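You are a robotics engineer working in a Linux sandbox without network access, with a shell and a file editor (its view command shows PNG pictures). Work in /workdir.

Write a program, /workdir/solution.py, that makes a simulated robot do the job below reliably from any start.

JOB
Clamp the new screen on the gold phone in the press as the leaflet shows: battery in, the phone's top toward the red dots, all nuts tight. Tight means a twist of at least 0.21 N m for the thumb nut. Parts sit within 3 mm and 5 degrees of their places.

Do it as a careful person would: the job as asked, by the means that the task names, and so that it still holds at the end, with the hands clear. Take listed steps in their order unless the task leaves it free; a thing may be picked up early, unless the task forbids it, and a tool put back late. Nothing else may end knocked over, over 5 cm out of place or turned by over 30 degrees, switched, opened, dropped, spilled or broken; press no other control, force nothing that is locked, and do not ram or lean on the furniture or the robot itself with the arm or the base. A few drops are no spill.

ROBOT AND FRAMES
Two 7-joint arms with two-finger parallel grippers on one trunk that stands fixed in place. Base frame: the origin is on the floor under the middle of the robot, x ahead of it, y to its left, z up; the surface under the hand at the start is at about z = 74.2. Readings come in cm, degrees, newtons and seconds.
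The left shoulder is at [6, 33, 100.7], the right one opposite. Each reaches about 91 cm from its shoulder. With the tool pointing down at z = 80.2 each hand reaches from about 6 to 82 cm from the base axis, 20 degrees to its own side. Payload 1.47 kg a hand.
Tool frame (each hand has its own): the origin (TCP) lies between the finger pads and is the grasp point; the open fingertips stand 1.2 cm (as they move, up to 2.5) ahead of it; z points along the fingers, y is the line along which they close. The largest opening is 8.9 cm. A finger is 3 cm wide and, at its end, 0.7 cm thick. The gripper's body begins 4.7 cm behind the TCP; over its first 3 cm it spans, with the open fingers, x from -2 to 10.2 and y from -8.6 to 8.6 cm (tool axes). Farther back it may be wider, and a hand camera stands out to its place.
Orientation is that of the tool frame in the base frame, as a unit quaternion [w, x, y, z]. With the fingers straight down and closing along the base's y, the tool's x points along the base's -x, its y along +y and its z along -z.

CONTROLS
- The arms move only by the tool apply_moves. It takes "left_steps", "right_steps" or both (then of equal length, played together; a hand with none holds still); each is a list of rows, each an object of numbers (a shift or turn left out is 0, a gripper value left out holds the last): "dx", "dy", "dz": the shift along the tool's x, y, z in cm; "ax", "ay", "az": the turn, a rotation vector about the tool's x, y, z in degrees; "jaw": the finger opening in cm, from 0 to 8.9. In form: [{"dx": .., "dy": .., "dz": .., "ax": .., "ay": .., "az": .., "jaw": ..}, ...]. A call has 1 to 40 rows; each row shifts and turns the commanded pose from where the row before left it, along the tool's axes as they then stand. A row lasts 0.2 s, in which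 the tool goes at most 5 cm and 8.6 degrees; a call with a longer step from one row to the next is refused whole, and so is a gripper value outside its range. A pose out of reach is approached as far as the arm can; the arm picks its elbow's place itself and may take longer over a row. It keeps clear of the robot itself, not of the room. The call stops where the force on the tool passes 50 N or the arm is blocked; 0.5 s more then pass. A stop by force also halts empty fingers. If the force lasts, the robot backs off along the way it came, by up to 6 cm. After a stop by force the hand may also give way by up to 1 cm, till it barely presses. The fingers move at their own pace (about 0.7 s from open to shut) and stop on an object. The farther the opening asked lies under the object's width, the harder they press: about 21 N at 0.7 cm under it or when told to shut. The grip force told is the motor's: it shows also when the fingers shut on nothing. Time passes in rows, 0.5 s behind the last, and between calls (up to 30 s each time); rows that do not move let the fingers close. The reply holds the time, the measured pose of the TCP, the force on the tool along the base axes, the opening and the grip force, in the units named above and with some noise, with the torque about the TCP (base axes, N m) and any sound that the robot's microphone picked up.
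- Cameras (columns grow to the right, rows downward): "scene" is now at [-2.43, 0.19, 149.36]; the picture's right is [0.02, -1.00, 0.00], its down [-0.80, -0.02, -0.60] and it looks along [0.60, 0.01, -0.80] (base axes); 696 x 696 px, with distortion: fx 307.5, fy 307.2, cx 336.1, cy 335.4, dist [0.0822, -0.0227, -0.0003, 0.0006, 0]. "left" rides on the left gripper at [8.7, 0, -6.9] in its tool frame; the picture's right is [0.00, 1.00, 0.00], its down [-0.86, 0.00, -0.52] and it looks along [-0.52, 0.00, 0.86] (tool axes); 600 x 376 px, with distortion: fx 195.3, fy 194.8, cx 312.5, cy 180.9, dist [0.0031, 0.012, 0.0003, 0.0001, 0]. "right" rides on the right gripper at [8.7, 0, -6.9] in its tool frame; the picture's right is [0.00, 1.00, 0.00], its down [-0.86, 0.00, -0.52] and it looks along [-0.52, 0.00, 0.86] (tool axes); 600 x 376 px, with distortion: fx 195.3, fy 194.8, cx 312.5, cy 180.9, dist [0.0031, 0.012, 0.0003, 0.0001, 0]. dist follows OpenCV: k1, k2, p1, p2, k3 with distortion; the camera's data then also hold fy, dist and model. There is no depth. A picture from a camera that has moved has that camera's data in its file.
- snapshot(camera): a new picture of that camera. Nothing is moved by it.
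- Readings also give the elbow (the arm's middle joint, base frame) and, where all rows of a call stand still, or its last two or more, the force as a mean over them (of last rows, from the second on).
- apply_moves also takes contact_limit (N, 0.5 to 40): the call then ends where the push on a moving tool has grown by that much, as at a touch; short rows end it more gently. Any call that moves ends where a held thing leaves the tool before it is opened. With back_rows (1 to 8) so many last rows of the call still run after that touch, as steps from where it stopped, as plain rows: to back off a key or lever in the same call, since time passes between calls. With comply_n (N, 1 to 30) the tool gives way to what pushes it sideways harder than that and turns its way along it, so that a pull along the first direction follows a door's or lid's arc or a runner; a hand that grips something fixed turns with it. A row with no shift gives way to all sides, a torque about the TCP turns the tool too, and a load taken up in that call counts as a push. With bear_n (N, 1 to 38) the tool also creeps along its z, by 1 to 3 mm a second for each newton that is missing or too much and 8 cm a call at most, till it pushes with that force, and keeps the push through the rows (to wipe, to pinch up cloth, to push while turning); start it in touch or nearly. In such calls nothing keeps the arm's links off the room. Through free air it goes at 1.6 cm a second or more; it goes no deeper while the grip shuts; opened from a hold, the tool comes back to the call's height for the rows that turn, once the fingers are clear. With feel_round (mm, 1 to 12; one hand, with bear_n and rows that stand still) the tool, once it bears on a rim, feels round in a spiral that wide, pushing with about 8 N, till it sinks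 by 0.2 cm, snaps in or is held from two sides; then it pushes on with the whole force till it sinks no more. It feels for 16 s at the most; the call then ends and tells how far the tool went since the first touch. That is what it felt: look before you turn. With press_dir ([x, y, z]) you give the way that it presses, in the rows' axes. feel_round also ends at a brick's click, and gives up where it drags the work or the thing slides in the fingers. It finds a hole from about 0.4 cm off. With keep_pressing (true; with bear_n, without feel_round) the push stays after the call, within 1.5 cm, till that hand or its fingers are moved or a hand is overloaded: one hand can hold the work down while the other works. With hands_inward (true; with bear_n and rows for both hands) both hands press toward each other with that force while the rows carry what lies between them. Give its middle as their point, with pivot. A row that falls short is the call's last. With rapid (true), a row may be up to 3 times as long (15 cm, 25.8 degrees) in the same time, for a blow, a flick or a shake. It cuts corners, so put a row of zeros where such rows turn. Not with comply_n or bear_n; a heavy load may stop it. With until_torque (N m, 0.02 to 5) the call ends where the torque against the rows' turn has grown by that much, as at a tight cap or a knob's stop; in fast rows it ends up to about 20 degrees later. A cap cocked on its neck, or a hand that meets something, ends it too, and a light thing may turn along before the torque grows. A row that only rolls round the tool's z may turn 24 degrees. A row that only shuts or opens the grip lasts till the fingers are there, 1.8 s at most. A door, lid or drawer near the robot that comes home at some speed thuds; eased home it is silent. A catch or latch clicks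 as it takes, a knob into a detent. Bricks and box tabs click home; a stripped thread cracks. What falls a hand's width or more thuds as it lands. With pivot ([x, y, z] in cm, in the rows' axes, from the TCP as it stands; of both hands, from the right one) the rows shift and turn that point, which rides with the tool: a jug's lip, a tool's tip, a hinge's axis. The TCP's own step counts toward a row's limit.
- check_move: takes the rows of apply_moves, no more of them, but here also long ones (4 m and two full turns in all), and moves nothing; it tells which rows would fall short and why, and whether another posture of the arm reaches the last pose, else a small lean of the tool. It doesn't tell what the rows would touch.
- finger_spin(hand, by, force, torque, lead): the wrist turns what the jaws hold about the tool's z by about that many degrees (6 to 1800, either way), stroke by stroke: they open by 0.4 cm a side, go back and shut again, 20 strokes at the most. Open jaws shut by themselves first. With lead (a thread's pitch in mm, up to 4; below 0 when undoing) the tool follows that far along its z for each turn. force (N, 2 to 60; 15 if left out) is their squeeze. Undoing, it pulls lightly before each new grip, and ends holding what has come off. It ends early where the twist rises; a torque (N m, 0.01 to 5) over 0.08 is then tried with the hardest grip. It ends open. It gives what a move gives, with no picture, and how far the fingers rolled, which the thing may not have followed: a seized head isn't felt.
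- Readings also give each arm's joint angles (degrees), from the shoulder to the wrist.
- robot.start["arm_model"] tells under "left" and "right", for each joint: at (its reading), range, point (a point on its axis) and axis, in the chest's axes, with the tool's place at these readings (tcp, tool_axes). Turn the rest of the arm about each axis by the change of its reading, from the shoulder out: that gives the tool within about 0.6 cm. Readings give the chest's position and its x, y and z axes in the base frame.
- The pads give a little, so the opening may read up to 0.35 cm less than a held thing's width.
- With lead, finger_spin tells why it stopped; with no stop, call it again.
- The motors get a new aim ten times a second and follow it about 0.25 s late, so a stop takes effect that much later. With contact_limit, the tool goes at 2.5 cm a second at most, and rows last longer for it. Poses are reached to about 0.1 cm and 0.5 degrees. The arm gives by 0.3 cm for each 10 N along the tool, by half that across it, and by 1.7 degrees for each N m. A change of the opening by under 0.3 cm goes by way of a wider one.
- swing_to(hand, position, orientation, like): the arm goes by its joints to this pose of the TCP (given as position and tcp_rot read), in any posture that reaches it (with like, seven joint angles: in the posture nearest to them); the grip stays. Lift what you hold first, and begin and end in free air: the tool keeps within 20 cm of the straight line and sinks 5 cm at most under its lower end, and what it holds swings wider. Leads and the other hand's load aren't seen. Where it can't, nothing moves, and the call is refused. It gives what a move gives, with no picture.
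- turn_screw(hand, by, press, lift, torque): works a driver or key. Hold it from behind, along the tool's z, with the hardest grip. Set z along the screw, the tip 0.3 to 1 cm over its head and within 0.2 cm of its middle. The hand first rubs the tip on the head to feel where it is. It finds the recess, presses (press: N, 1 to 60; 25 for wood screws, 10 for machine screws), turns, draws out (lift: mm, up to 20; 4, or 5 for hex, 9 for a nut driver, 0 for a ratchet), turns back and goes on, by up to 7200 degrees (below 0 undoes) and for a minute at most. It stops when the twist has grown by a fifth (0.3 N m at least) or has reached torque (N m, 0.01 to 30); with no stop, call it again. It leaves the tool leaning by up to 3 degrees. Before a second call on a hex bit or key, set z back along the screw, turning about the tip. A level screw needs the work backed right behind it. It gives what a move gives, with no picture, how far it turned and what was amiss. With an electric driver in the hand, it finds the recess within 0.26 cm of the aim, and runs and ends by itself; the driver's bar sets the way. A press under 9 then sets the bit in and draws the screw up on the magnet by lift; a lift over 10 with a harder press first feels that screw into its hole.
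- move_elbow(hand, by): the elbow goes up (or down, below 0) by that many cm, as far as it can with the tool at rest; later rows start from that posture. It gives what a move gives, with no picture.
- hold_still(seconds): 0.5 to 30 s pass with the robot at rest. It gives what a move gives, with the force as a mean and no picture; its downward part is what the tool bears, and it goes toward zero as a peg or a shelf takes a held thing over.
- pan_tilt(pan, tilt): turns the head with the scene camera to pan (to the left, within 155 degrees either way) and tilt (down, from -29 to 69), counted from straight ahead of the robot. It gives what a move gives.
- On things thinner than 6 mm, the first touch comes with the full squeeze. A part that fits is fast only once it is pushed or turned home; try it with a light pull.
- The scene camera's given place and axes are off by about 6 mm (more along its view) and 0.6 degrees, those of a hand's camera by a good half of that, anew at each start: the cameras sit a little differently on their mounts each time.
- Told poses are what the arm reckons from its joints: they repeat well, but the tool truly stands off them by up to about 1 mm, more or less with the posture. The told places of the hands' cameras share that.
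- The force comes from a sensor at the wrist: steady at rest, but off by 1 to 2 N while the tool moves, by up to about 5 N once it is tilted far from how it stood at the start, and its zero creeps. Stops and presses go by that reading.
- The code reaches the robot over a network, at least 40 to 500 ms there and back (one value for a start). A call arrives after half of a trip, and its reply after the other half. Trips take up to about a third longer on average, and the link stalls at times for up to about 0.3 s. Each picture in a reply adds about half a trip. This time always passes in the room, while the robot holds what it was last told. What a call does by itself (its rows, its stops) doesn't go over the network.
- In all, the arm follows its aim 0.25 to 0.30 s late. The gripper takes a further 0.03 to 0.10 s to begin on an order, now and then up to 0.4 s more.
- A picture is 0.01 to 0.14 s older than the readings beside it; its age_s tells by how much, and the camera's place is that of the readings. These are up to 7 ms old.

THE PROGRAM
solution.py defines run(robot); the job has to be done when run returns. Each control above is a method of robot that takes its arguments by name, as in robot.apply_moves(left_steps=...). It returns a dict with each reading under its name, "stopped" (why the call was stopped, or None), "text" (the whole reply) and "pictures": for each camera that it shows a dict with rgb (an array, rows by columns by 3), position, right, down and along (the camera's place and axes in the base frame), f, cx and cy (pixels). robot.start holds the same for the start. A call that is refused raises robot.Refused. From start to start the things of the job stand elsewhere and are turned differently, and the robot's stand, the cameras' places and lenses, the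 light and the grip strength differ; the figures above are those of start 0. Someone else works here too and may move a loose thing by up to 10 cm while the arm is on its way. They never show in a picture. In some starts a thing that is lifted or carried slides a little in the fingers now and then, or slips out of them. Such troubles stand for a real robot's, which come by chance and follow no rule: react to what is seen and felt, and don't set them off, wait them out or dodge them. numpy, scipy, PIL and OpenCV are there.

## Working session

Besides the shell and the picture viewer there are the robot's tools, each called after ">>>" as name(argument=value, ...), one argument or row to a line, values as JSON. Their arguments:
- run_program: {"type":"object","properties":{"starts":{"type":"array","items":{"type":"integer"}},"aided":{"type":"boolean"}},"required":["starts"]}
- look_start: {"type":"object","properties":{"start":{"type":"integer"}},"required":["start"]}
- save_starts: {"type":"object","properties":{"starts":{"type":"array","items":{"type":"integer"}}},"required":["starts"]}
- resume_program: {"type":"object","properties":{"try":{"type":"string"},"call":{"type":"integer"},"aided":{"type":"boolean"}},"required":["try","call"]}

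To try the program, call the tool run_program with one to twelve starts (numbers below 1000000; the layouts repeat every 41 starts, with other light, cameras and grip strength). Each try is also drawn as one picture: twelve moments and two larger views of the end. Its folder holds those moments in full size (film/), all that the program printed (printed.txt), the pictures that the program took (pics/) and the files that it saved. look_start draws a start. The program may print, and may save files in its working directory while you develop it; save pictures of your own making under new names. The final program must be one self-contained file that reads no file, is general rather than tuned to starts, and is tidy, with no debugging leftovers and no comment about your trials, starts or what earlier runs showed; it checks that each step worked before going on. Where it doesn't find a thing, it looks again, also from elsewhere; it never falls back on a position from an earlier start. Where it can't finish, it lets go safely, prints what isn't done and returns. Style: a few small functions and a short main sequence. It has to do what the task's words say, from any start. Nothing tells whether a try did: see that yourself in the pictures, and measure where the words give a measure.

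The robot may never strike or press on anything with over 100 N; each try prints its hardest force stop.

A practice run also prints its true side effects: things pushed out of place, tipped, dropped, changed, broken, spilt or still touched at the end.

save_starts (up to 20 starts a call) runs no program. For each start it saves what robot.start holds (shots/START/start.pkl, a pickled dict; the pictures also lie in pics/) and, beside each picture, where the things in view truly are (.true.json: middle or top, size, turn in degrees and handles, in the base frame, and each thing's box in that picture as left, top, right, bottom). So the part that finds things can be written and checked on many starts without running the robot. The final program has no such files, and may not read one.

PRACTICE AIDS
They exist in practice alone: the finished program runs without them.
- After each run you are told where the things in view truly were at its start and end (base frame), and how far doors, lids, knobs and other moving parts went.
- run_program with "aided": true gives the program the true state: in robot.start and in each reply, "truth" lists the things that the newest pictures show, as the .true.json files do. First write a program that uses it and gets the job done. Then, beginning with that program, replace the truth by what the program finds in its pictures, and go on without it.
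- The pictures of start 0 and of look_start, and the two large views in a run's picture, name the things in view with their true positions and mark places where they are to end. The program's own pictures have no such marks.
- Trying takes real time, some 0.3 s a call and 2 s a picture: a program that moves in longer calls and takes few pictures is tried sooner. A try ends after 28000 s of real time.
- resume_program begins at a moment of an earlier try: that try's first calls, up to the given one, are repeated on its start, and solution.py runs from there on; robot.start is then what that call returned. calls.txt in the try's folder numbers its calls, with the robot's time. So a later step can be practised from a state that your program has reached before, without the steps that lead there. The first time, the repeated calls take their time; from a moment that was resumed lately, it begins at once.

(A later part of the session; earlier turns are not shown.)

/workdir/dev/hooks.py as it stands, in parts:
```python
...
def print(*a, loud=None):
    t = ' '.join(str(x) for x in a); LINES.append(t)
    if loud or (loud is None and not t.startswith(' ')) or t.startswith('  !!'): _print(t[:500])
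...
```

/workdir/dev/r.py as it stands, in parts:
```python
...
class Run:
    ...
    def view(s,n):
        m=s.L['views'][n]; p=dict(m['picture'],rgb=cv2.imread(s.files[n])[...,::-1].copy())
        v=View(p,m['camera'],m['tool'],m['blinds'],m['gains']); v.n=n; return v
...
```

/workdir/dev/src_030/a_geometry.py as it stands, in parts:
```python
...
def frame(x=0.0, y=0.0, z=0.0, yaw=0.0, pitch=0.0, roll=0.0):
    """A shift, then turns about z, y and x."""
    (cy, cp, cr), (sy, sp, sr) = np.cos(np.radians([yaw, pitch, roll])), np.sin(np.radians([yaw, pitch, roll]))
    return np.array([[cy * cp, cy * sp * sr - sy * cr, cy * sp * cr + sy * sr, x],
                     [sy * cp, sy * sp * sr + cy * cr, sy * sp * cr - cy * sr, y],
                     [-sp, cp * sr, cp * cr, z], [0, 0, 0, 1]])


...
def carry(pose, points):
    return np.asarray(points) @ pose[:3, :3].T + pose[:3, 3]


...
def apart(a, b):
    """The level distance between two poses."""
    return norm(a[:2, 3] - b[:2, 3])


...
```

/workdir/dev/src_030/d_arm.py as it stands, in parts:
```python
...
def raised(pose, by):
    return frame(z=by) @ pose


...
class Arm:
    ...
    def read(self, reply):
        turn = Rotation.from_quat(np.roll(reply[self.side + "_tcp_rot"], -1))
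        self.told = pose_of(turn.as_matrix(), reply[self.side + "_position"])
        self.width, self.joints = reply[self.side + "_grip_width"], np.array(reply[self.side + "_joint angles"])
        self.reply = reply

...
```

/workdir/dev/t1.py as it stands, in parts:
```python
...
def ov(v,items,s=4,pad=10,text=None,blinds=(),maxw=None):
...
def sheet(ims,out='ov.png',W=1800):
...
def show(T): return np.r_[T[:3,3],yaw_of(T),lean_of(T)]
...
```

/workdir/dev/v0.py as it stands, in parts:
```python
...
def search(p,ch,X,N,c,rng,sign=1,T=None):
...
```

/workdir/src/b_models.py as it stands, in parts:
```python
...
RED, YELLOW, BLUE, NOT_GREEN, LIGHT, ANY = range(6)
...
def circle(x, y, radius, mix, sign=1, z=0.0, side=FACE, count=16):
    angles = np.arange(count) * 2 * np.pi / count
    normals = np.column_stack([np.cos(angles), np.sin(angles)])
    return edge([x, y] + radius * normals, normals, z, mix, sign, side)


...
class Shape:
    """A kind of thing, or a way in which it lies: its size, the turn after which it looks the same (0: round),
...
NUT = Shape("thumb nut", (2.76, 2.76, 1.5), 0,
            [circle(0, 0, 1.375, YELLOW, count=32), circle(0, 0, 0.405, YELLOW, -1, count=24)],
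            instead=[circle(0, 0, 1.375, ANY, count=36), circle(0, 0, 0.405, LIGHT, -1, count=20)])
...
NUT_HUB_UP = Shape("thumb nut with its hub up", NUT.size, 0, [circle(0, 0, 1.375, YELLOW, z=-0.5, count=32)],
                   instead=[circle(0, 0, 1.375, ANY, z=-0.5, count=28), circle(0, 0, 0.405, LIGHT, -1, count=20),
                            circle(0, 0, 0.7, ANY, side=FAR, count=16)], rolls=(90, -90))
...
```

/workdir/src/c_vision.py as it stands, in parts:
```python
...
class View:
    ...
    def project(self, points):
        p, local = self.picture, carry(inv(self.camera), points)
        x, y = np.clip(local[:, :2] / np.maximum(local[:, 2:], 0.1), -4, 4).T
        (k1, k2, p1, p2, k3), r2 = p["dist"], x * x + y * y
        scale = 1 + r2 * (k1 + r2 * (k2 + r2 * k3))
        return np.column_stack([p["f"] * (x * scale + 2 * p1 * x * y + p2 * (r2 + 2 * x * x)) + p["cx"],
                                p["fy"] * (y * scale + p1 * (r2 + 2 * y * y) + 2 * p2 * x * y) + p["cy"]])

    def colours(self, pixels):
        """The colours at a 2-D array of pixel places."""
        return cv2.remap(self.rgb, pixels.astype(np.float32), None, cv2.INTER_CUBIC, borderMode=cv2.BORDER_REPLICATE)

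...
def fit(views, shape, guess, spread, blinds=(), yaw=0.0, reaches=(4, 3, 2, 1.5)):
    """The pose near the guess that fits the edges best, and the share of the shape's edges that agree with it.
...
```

```bash
cd /workdir && sleep 20; cat /tmp/o1.txt | tail -3; grep -n "== step 16" runs/030_start49/log.txt; awk '/== step 16/{f=1} f' runs/030_start49/log.txt | grep -v "^    #" | grep -v "^       " | cut -c1-170 | head -60
```

```text
648,650 thumb nut [ 3.8  -4.88  6.14 -0.6   2.16] 0.77 3
648,650 thumb nut on its rim [ -3.89   5.07   6.28 133.49   1.36] 0.34 5
648,650 thumb nut with its hub up [ 3.8  -4.87  6.62  2.67  0.22] 0.72 4
674: == step 16 thumb nut call 539 t 985/1194 real 1750
 == step 16 thumb nut call 539 t 985/1194 real 1750
  plan thumb nut [  7.06 -13.93   0.23  -0.  ] right yaw 15 tilt 0 open 4.359999999999999 -> [  3.8   -4.8    6.55 105.  ] True
    best find_again [542] thumb nut q1.00 [  7.09 -13.98   0.36   0.     0.64] d[ 0.03 -0.05  0.13] [-0.3  0.6  0. ]
    best find_again [542, 545] thumb nut q1.00 [  7.08 -13.99   0.32   0.     0.9 ] d[-0.01 -0.01 -0.04] [-0.3  0.8  0. ]
  took 2.81 [-0.03  0.    1.34]
  !! insert: stopped in row 10 (right hand): the held thing left the tool; the commanded pose is now the measured one
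Trying again: stopped in row 10 (right hand): the held thing left the tool; the commanded pose is now the measured one
 found thumb nut [  0.03 -14.55  -0.17  -0.07   0.  ] 0.79 call 557
  plan thumb nut [  0.03 -14.55  -0.17  -0.07] right yaw 15 tilt 0 open 4.359999999999999 -> [  3.8   -4.8    6.55 105.  ] True
    best find_again [560] thumb nut q0.68 [  0.06 -14.51  -0.13  -0.07   0.29] d[0.02 0.04 0.04] [-0.1  0.3  0. ]
    best find_again [560, 563] thumb nut q0.68 [  0.06 -14.51  -0.15  -0.07   0.5 ] d[-0.   -0.   -0.02] [-0.2  0.5  0. ]
  took 2.69 [0.01 0.   1.46]
    fit in_hand [571] thumb nut q0.57 [  3.81  -4.9    8.47 105.09] d[-0.1  -0.04 -0.02] [ 0.   0.3 -0. ]
    best in_hand [571] thumb nut q0.59 [  3.55  -4.49   8.53 104.28  18.82] d[0.36 0.11 0.03] [-4.9 18.3 -0. ]
  !! insert: the thumb nut has moved in the fingers
Trying again: the thumb nut has moved in the fingers
 found thumb nut [-10.05 -15.07   0.    -1.75   0.  ] 0.96 call 583
  plan thumb nut [-10.05 -15.07   0.    -1.75] right yaw 15 tilt 0 open 4.359999999999999 -> [  3.8   -4.8    6.55 105.  ] True
    best find_again [586] thumb nut q0.48 [-10.23 -15.14   0.03  -1.75   0.57] d[-0.17 -0.08  0.03] [-0.1  0.6  0. ]
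  !! take: the thumb nut is not where it was seen
Trying again: the thumb nut is not where it was seen
 found thumb nut [-10.06 -15.1   -0.15  -0.03   0.  ] 0.88 call 593
  plan thumb nut [-10.06 -15.1   -0.15  -0.03] right yaw 15 tilt 0 open 4.359999999999999 -> [  3.8   -4.8    6.55 105.  ] True
    best find_again [597] thumb nut q0.68 [ -9.96 -15.07  -0.1   -0.01   0.4 ] d[0.1  0.03 0.05] [-0.2  0.3  0. ]
    best find_again [597, 600] thumb nut q0.63 [ -9.95 -15.07  -0.09  -0.01   0.14] d[ 0.01 -0.    0.01] [-0.1  0.1  0. ]
  took 2.81 [0.03 0.   1.38]
    fit in_hand [610] thumb nut q0.54 [  3.77  -4.81   8.43 105.25] d[-0.04  0.   -0.04] [ 0.2 -0.5  0. ]
    best in_hand [610] thumb nut q0.57 [  3.9   -5.01   8.19 105.24   1.41] d[-0.27 -0.07 -0.28] [-0.3  1.2 -0. ]
    fit press_in [610] press q0.25 [ 0.05 -0.07 -0.04 -0.07] d[ 0.05 -0.07 -0.04] [-0.  -0.  -0.1]
  inserted [  3.82  -4.89   7.56 -79.53   1.69]
  !! tighten: a thumb nut does not get tight
Trying again: a thumb nut does not get tight
 found thumb nut [ 3.8  -4.88  6.15  0.49  0.  ] 0.76 call 650
  !! tighten: a thumb nut does not get tight
Trying again: a thumb nut does not get tight
 found thumb nut [ 3.74 -4.76  6.13 -0.31  0.  ] 0.74 call 686
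  !! tighten: a thumb nut does not get tight
Trying again: a thumb nut does not get tight
 found thumb nut [ 3.83 -4.79  6.07 -0.19  0.  ] 0.73 call 718
  !! tighten: a thumb nut does not get tight
Trying again: a thumb nut does not get tight
 found thumb nut [ 3.81 -4.87  6.16  0.    0.  ] 0.76 call 751
  !! tighten: a thumb nut does not get tight
Trying again: a thumb nut does not get tight
The job is not done: the thumb nut is not in place
end call 785 real 4814
```

View /workdir/o1.png

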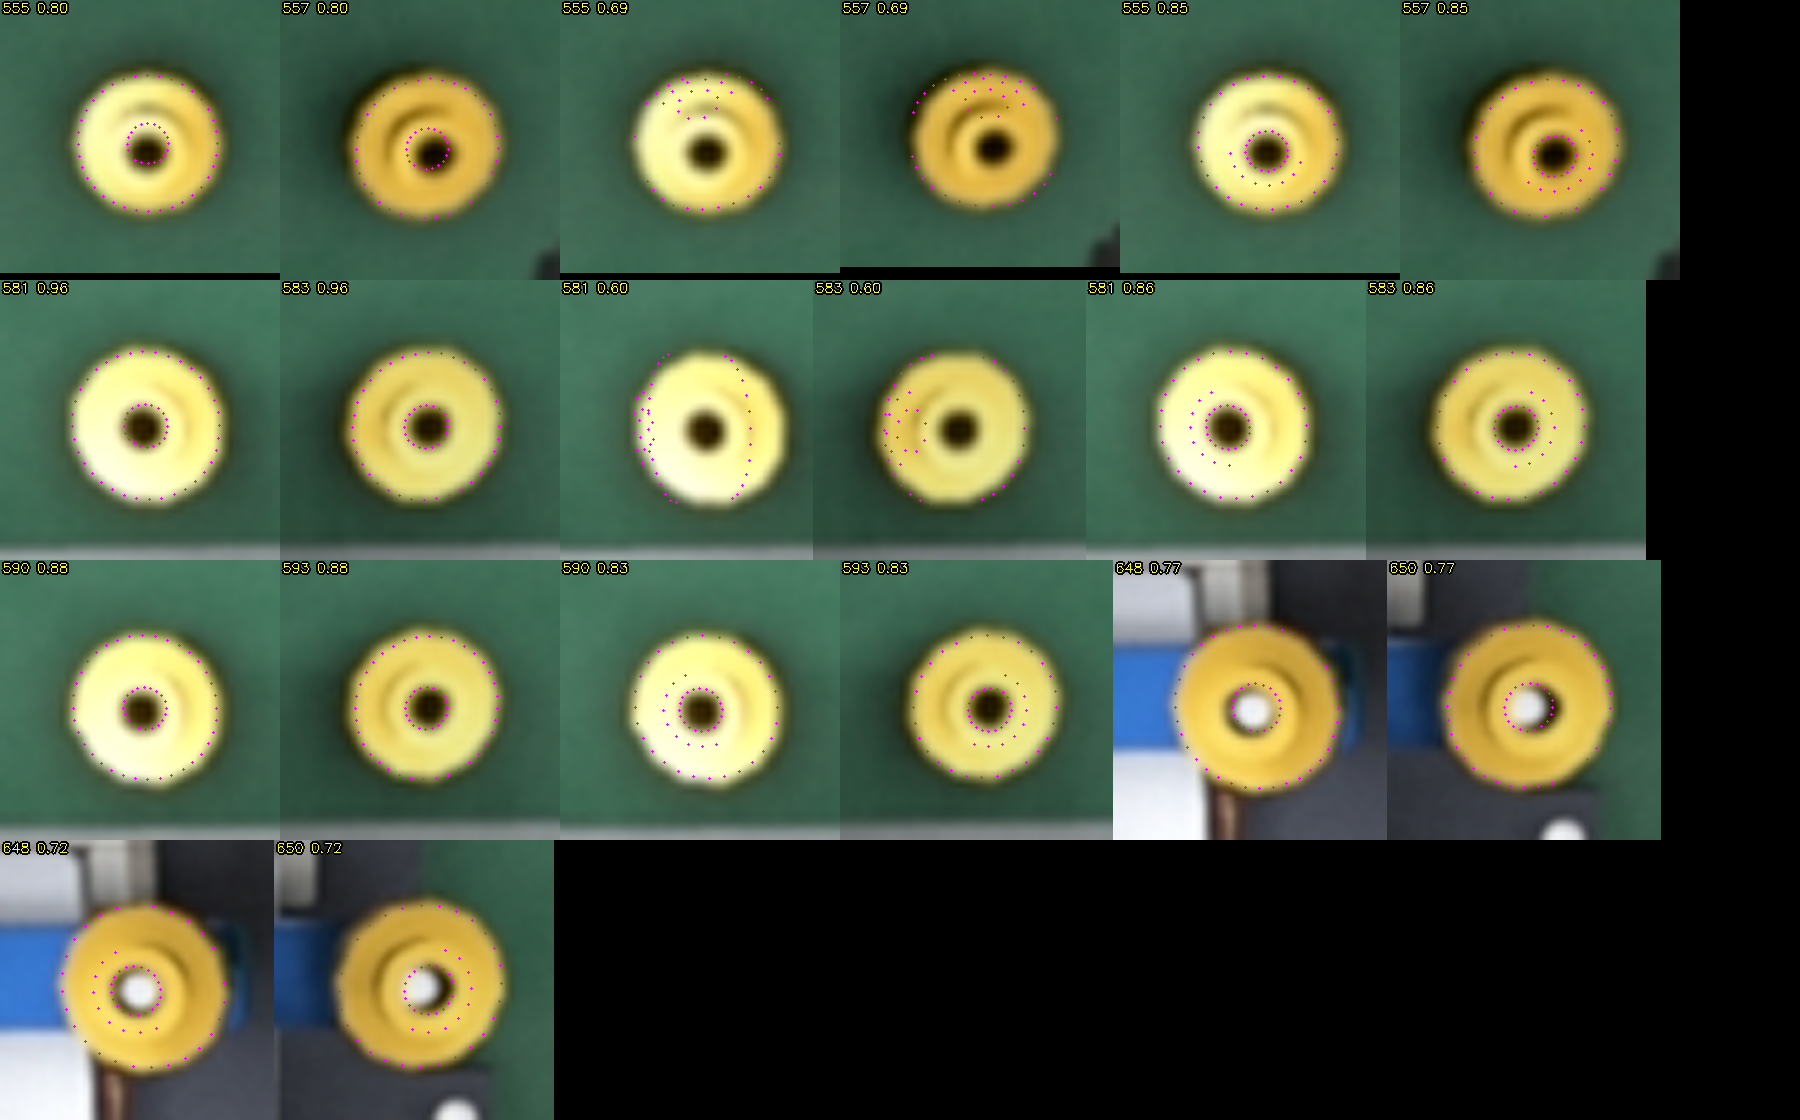

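```bash
cd /workdir && grep -H "found thumb nut\|found rubber" runs/0[12]*/log.txt runs/030*/log.txt | cut -c6-120 | head -70
```

```text
020_start0/log.txt: found thumb nut [ 3.82 -4.83  6.6  -2.46  2.37] 0.87 call 490
020_start12/log.txt: found thumb nut [ 3.79  4.79  6.58 -0.03  1.23] 0.82 call 404
020_start12/log.txt: found thumb nut [ 3.8  -4.82  6.58  2.37  0.84] 0.88 call 503
020_start15/log.txt: found thumb nut [  0.39 -16.82   0.28   0.     1.7 ] 1.0 call 546
020_start19/log.txt: found rubber buffer [ 28.7  -26.24  -0.35 -10.29   3.39] 0.93 call 312
020_start19/log.txt: found rubber buffer [ 28.71 -26.26  -0.33 -13.21   2.5 ] 0.95 call 320
020_start19/log.txt: found rubber buffer [ 28.68 -26.25  -0.48 -11.35   1.82] 0.97 call 328
020_start19/log.txt: found rubber buffer [ 28.72 -26.28  -0.19  -8.78   1.84] 0.91 call 336
020_start19/log.txt: found rubber buffer [ 28.69 -26.26  -0.41  -0.58   2.04] 0.9 call 346
020_start19/log.txt: found rubber buffer [ 28.72 -26.26  -0.37  -9.65   7.93] 0.93 call 358
020_start19/log.txt: found rubber buffer [ 28.73 -26.25  -0.29  -1.88   7.68] 0.91 call 369
020_start2/log.txt: found rubber buffer [ -9.84 -14.89  -0.1   -0.98  16.88] 0.78 call 336
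020_start2/log.txt: found rubber buffer [ -9.62 -14.81  -0.1    1.55   6.98] 0.77 call 361
020_start5/log.txt: found rubber buffer [ 21.25 -30.97  -0.41 -12.57   3.37] 1.0 call 311
020_start5/log.txt: found thumb nut [-17.02  -9.87   0.06   1.31   0.54] 0.99 call 394
020_start5/log.txt: found thumb nut [-15.22  -5.2   -0.2   -2.62   6.28] 0.93 call 537
026_start10/log.txt: found thumb nut [  9.03 -19.04   0.32  -1.76   0.  ] 0.99 call 527
026_start16/log.txt: found thumb nut [-15.06 -14.81   0.08  -0.01   0.  ] 1.0 call 458
026_start16/log.txt: found thumb nut [ 25.04 -23.82   0.11  -0.     0.  ] 0.99 call 587
026_start16/log.txt: found thumb nut [ 25.03 -23.83   0.14   0.     0.  ] 0.99 call 591
026_start16/log.txt: found thumb nut [ 25.04 -23.81   0.12   0.     0.  ] 0.98 call 595
026_start16/log.txt: found thumb nut [ 25.04 -23.84   0.09  -0.     0.  ] 0.98 call 599
026_start16/log.txt: found thumb nut [ 25.02 -23.82   0.11   0.     0.  ] 0.98 call 603
026_start16/log.txt: found thumb nut [ 25.01 -23.85   0.1    0.1    0.  ] 0.99 call 607
026_start16/log.txt: found thumb nut [ 25.04 -23.84   0.09   0.     0.  ] 0.99 call 611
026_start19/log.txt: found rubber buffer [ 23.22 -27.28  -0.35  -9.3    0.  ] 0.87 call 371
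026_start19/log.txt: found thumb nut [ -5.69 -24.65   0.19   0.02   0.  ] 1.0 call 543
026_start2/log.txt: found rubber buffer [-16.82 -33.46  -0.38  -8.98   0.  ] 0.81 call 362
026_start3/log.txt: found rubber buffer [ -9.77 -14.89  -0.15  -0.31   0.  ] 0.85 call 351
030_start42/log.txt: found rubber buffer [ -6.78 -28.32  -0.12  -9.04   0.  ] 0.84 call 430
030_start42/log.txt: found thumb nut [-20.14   1.34   2.43  14.47   0.  ] 0.62 call 560
030_start42/log.txt: found thumb nut [-20.16   1.46   2.2    2.68   0.  ] 0.64 call 658
030_start42/log.txt: found thumb nut [-20.14   1.4    2.3   -2.62   0.  ] 0.62 call 758
030_start42/log.txt: found thumb nut [-20.14   1.47   2.2    6.16   0.  ] 0.62 call 858
030_start42/log.txt: found thumb nut [-20.16   1.42   2.31  -3.21   0.  ] 0.65 call 959
030_start42/log.txt: found thumb nut [-20.13   1.37   2.39  -7.09   0.  ] 0.64 call 1060
030_start47/log.txt: found thumb nut [ -9.25 -11.44   0.37  -2.08   0.  ] 1.0 call 630
030_start49/log.txt: found thumb nut [ -9.81 -15.2    0.27  -2.85   0.  ] 1.0 call 454
030_start49/log.txt: found thumb nut [  0.03 -14.55  -0.17  -0.07   0.  ] 0.79 call 557
030_start49/log.txt: found thumb nut [-10.05 -15.07   0.    -1.75   0.  ] 0.96 call 583
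030_start49/log.txt: found thumb nut [-10.06 -15.1   -0.15  -0.03   0.  ] 0.88 call 593
030_start49/log.txt: found thumb nut [ 3.8  -4.88  6.15  0.49  0.  ] 0.76 call 650
030_start49/log.txt: found thumb nut [ 3.74 -4.76  6.13 -0.31  0.  ] 0.74 call 686
030_start49/log.txt: found thumb nut [ 3.83 -4.79  6.07 -0.19  0.  ] 0.73 call 718
030_start49/log.txt: found thumb nut [ 3.81 -4.87  6.16  0.    0.  ] 0.76 call 751
030_start57/log.txt: found thumb nut [-15.78  -9.11   0.11   2.88   0.  ] 0.98 call 436
```

```bash
cd /workdir && cat > dev/t14.py <<'E'
exec(open('dev/r.py').read().split("if __name__")[0])
RIM=Shape('rim',NUT.size,0,[circle(0,0,1.375,ANY,count=36)]); HOLE=Shape('hole',NUT.size,0,[circle(0,0,0.405,LIGHT,-1,count=24)])
ims=[]
for r,c,p in (('20_0',490,(3.82,-4.83,6.6)),('20_15',546,(.39,-16.82,.28)),('20_5',394,(-17.02,-9.87,.06)),('20_5',537,(-15.22,-5.2,-.2)),('26_10',527,(9.03,-19.04,.32)),('26_16',458,(-15.06,-14.81,.08)),('26_16',587,(25.04,-23.82,.11)),
  ('26_19',543,(-5.69,-24.65,.19)),('30_47',630,(-9.25,-11.44,.37)),('30_49',454,(-9.81,-15.2,.27)),('30_57',436,(-15.78,-9.11,.11)),('30_49',557,(.03,-14.55,-.17)),('30_49',583,(-10.05,-15.07,0)),('30_49',593,(-10.06,-15.1,-.15)),('30_49',650,(3.8,-4.88,6.15))):
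    R=Run(r); ns=[n for n in sorted(R.L['views']) if n<=c][-2:]; vs=[R.view(n) for n in ns]; P=frame(*p)
    a,qa=fit(vs,RIM,P,(.5,.5,.5,.01,.01,.01)); h,qh=fit(vs,HOLE,P,(.5,.5,.5,.01,.01,.01),reaches=(3,2,1.5))
    u,qu=fit(vs,NUT,P,(.5,.5,.5,4,6,6)); d,qd=fit(vs,NUT_HUB_UP,raised(a,.5),(.5,.5,.5,4,6,6))
    ang=np.radians(np.arange(0,360,15)); rs=np.arange(0.6,1.16,0.05); f=[]
    for v in vs:
        pts=np.stack([np.outer(np.cos(ang),rs),np.outer(np.sin(ang),rs),0*np.outer(ang,rs)],-1)
        col=v.colours(v.project(carry(a,pts.reshape(-1,3))).reshape(len(ang),len(rs),2)).mean(2)
        f.append(np.sort(np.ptp(col,axis=1)/col.mean(1))[-6:].mean())
    print(r,ns,'rim z %.2f q%.2f hole z %.2f q%.2f  dz %.2f dxy %.2f'%(a[2,3],qa,h[2,3],qh,h[2,3]-a[2,3],apart(a,h)),'q up %.2f hub %.2f'%(qu,qd),np.round(f,2))
    ims.append(ov(vs[0],[(RIM,a)],maxw=200,text=f'{r} {c}'))
sheet(ims)
E
python dev/t14.py; tail -3 runs/020_start5/log.txt | cut -c1-200
```

```text
20_0 [488, 490] rim z 6.60 q0.97 hole z 6.60 q0.62  dz -0.00 dxy 0.01 q up 0.86 hub 0.60 [0.09 0.08]
20_15 [544, 546] rim z 0.31 q1.00 hole z 0.25 q1.00  dz -0.06 dxy 0.02 q up 1.00 hub 0.74 [0.04 0.05]
20_5 [392, 394] rim z 0.06 q1.00 hole z 0.07 q0.96  dz 0.01 dxy 0.01 q up 0.98 hub 0.80 [0.07 0.06]
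20_5 [535, 537] rim z -0.36 q1.00 hole z 0.14 q1.00  dz 0.50 dxy 0.02 q up 0.86 hub 0.85 [0.52 0.47]
26_10 [525, 527] rim z 0.33 q1.00 hole z 0.30 q0.98  dz -0.03 dxy 0.01 q up 0.99 hub 0.75 [0.1 0.1]
26_16 [455, 458] rim z 0.08 q1.00 hole z 0.08 q1.00  dz -0.01 dxy 0.01 q up 1.00 hub 0.83 [0.09 0.07]
26_16 [585, 587] rim z 0.08 q1.00 hole z 0.15 q1.00  dz 0.07 dxy 0.01 q up 1.00 hub 0.84 [0.14 0.1 ]
26_19 [541, 543] rim z 0.24 q1.00 hole z 0.09 q1.00  dz -0.15 dxy 0.02 q up 1.00 hub 0.72 [0.06 0.13]
30_47 [627, 630] rim z 0.42 q1.00 hole z 0.31 q1.00  dz -0.12 dxy 0.03 q up 1.00 hub 0.76 [0.08 0.06]
30_49 [451, 454] rim z 0.30 q1.00 hole z 0.24 q1.00  dz -0.06 dxy 0.03 q up 1.00 hub 0.71 [0.09 0.09]
30_57 [434, 436] rim z 0.09 q0.96 hole z 0.15 q1.00  dz 0.06 dxy 0.01 q up 0.97 hub 0.78 [0.12 0.08]
30_49 [555, 557] rim z -0.19 q1.00 hole z 0.19 q1.00  dz 0.38 dxy 0.05 q up 0.77 hub 0.84 [0.34 0.52]
30_49 [581, 583] rim z -0.08 q1.00 hole z 0.22 q1.00  dz 0.30 dxy 0.01 q up 0.94 hub 0.86 [0.12 0.21]
30_49 [590, 593] rim z -0.25 q0.96 hole z 0.09 q0.94  dz 0.34 dxy 0.01 q up 0.88 hub 0.82 [0.14 0.2 ]
30_49 [648, 650] rim z 6.12 q0.97 hole z 6.62 q0.60  dz 0.50 dxy 0.02 q up 0.76 hub 0.71 [0.41 0.48]
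    #557 t1479 r withdraw/move [-33.67  -7.76  11.99 -30.04   0.77] w3.77 g0.0 F[-0.7, -1.0, -0.4] T[0.15, -0.11, 0.01]
    #558 t1484 r withdraw/travel [-22.16 -40.14  26.87  -0.35   0.26] w3.77 g0.1 F[-1.0, -0.7, -0.1] T[0.11, -0.15, 0.01]
end call 558 real 1979
```

```bash
cd /workdir && python - <<'E'
exec(open('dev/r.py').read().split("if __name__")[0])
R=Run('30_42'); 
for n,m in sorted(R.L['views'].items()):
    if 470<n<562: print(n,m['side'][0],m['who'],show(m['tool'])[:3],end=' | ')
E
echo; NEAR='14.3,-1.7' OUT=o1.png timeout 500 python dev/t12.py 30_42 14 nut 510,512 522,525 543,546 551,554 | grep -v hub
```

```text
477 r take [ -9.97 -14.99   6.56] | 481 r look_over [-14.06 -20.02  14.95] | 484 r look_over [-13.97  -9.93  15.03] | 486 r look_over [ -3.97 -16.07  14.96] | 488 r look_over [-4.03 -6.03 14.94] | 490 r look_over [-26.06 -16.09  15.03] | 493 r look_over [-25.93  -6.    14.99] | 498 r look_over [ -3.99 -36.03  14.99] | 500 r look_over [ -4.07 -25.95  15.01] | 502 r look_over [-26.01 -36.01  15.05] | 505 r look_over [-26.05 -26.01  15.03] | 510 l look_over [-4.    4.97 14.91] | 512 l look_over [-4.01 15.04 14.93] | 522 r look_over [-26.     5.01  15.04] | 525 r look_over [-26.01  14.97  15.08] | 527 r look_over [ 15.86 -16.15  14.76] | 529 r look_over [15.98 -6.23 14.81] | 531 r look_over [ 15.82 -36.19  14.74] | 533 r look_over [ 15.82 -26.17  14.79] | 536 r look_over [15.94  5.01 14.99] | 541 l look_over [15.98 15.   15.09] | 543 l look_over [-4.02 24.95 15.02] | 546 l look_over [-4.   34.95 15.02] | 551 r look_over [-25.99  25.01  15.01] | 554 r look_over [-26.02  35.01  15.  ] | 558 l look_over [15.98 25.   15.02] | 560 l look_over [15.98 35.09 15.03] | 
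510,512 thumb nut [-9.5  20.05  0.77 -0.01  5.42] 0.56 5
510,512 thumb nut on its rim [  -9.52   20.23    2.   -120.28    8.51] 0.95 6
522,525 thumb nut [-20.15   3.74   3.35  -0.37   9.48] 0.56 2
522,525 thumb nut on its rim [  -9.53   20.13    1.9  -120.13    1.96] 0.76 5
543,546 thumb nut [-6.07 25.37  8.24 -0.13 25.39] 0.32 1
543,546 thumb nut on its rim [  -9.69   19.84    1.79 -119.16    6.42] 0.72 4
551,554 thumb nut [-9.65 20.15  1.01 -0.01  7.21] 0.49 2
551,554 thumb nut on its rim [  -9.52   20.11    2.07 -121.8     3.13] 0.9 4
```

View /workdir/o1.png

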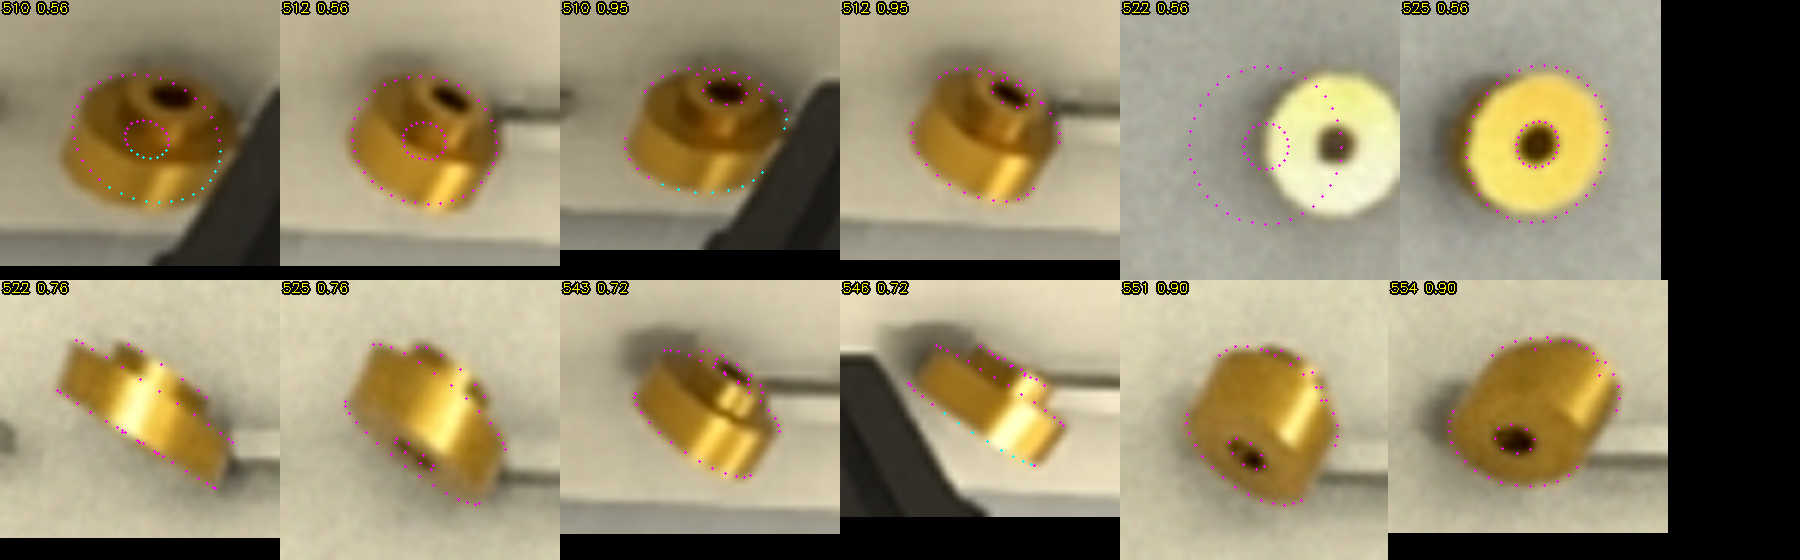

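```bash
cd /workdir && grep -H "calibrated left" runs/026*/log.txt runs/030*/log.txt | awk '{print $1,$4,$5,$6,$7,$8}' | cut -c6-70 | tr '\n' ';' ; echo; grep "fit \|calibr" runs/030_start48/log.txt | grep -v "^    #" | cut -c1-150; python - <<'E'
import glob,re
lo=[]
for f in glob.glob('/workdir/runs/030*/log.txt')+glob.glob('/workdir/runs/026*/log.txt'):
    for l in open(f):
        m=re.search(r'(insert|put_down|drop_in|start_thread)\S* .* w([\d.]+) g([-\d.]+)',l)
        if m and 'let_go' not in l and float(m[3])<9 and 'left the tool' not in l: lo.append((f[14:-8],l[4:75].strip(),m[2],m[3]))
print(len(lo)); [print(x) for x in lo[:25]]
E
```

```text
026_start10/log.txt: [57.95 9.56 75.39 0.46 0.;026_start11/log.txt: [57.98 4.43 75.39 0.32 0.;026_start13/log.txt: [57.99 -0.5 75.42 0.32 0.;026_start14/log.txt: [57.96 4.39 75.47 0.02 0.;026_start16/log.txt: [62.93 4.48 75.33 0.18 0.;026_start17/log.txt: [57.96 4.5 75.45 0.17 0.;026_start18/log.txt: [58.03 4.65 75.43 0.24 0.;026_start19/log.txt: [57.95 4.42 75.4 -0.34 0.;026_start2/log.txt: [62.98 -0.4 75.4 0.13 0.;026_start3/log.txt: [58.05 -5.55 75.4 0.29 0.;026_start5/log.txt: [62.94 -0.5 75.4 0.11 0.;026_start9/log.txt: [58.07 4.49 75.44 0.1 0.;030_start41/log.txt: [58.01 4.61 75.43 0.38 0.;030_start42/log.txt: [57.9 -0.51 75.39 0.15 0.;030_start45/log.txt: [57.99 4.58 75.36 0.05 0.;030_start46/log.txt: [63.03 -0.42 75.37 0.39 0.;030_start47/log.txt: [58.12 14.41 75.48 0.19 0.;030_start48/log.txt: [57.94 -0.44 75.4 0.23 0.;030_start49/log.txt: [62.98 4.56 75.42 0.12 0.;030_start53/log.txt: [57.96 9.56 75.38 0.32 0.;030_start54/log.txt: [58.06 -0.52 75.39 0.08 0.;030_start56/log.txt: [62.91 9.66 75.37 0.04 0.;030_start57/log.txt: [63.04 4.58 75.45 0.22 0.;030_start59/log.txt: [57.88 4.5 75.4 0.03 0.;
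    fit find_press [6] press q0.92 [-1.78 -0.29  1.13 -0.29] d[-0.18  0.31  1.13] [ 0.   0.  -0.3]
    fit calibrate [9] press q0.96 [ 0.09 -0.2   0.01 -0.11] d[0.04 0.05 0.01] [ 0.1 -0.1 -0.1]
    fit calibrate [12] press q0.87 [-0.79 -0.71 -0.18 -0.09] d[ 0.06 -0.01 -0.18] [-0.1 -0.  -0.1]
    fit calibrate [15] press q0.93 [-0.01 -0.83 -0.19 -0.1 ] d[ 0.09  0.02 -0.19] [-0.1 -0.2 -0.1]
    fit calibrate [18] press q0.90 [ 0.36  0.01 -0.2  -0.13] d[ 0.01 -0.04 -0.2 ] [ 0.1 -0.  -0.1]
    fit calibrate [21] press q0.93 [-0.25  0.49 -0.18 -0.07] d[-0.   -0.16 -0.18] [ 0.2  0.  -0.1]
  calibrated left [57.94 -0.44 75.4   0.23  0.  ] [-0.01  0.09  1.15] [-0.05  0.39 -0.51] [1.02 0.98 1.  ]
    fit calibrate [33] press q0.94 [-0.24  0.   -1.8   0.16] d[ 0.31 -0.05 -1.8 ] [ 0.3 -0.2  0.2]
    fit calibrate [35] press q0.97 [ 0.09  0.07 -1.86  0.21] d[ 0.94  0.62 -1.86] [-0.2 -0.2  0.2]
    fit calibrate [38] press q0.93 [-0.36  0.06 -1.81  0.11] d[ 0.19  0.01 -1.81] [-0.1 -0.5  0.1]
    fit calibrate [41] press q0.26 [-0.89  0.26 -0.65 -0.65] d[ 0.41 -0.09 -0.65] [-1.3  0.9 -0.6]
    fit calibrate [44] press q0.25 [-1.81  0.27  0.32 -0.81] d[-0.06  0.07  0.32] [-1.1  1.2 -0.8]
  !! calibrate: the right camera does not see the press
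4
('030_start42', '#463 t726 l put_down/travel/follow [-2.04 33.   26.09 -0.03  0.26] w1.8', '1.88', '0.1')
('030_start42', '#465 t733 l put_down/travel/follow [ -9.91 -15.19   4.04 -49.17   7.8 ]', '1.88', '0.0')
('030_start42', '#467 t735 l put_down/travel/follow [ -9.89 -15.06   3.8  -49.41   8.15]', '1.88', '0.0')
('030_start42', '#468 t738 l put_down/lower [ -9.85 -15.13   1.49 -49.31   8.  ] w1.92 g', '1.92', '0.1')
```

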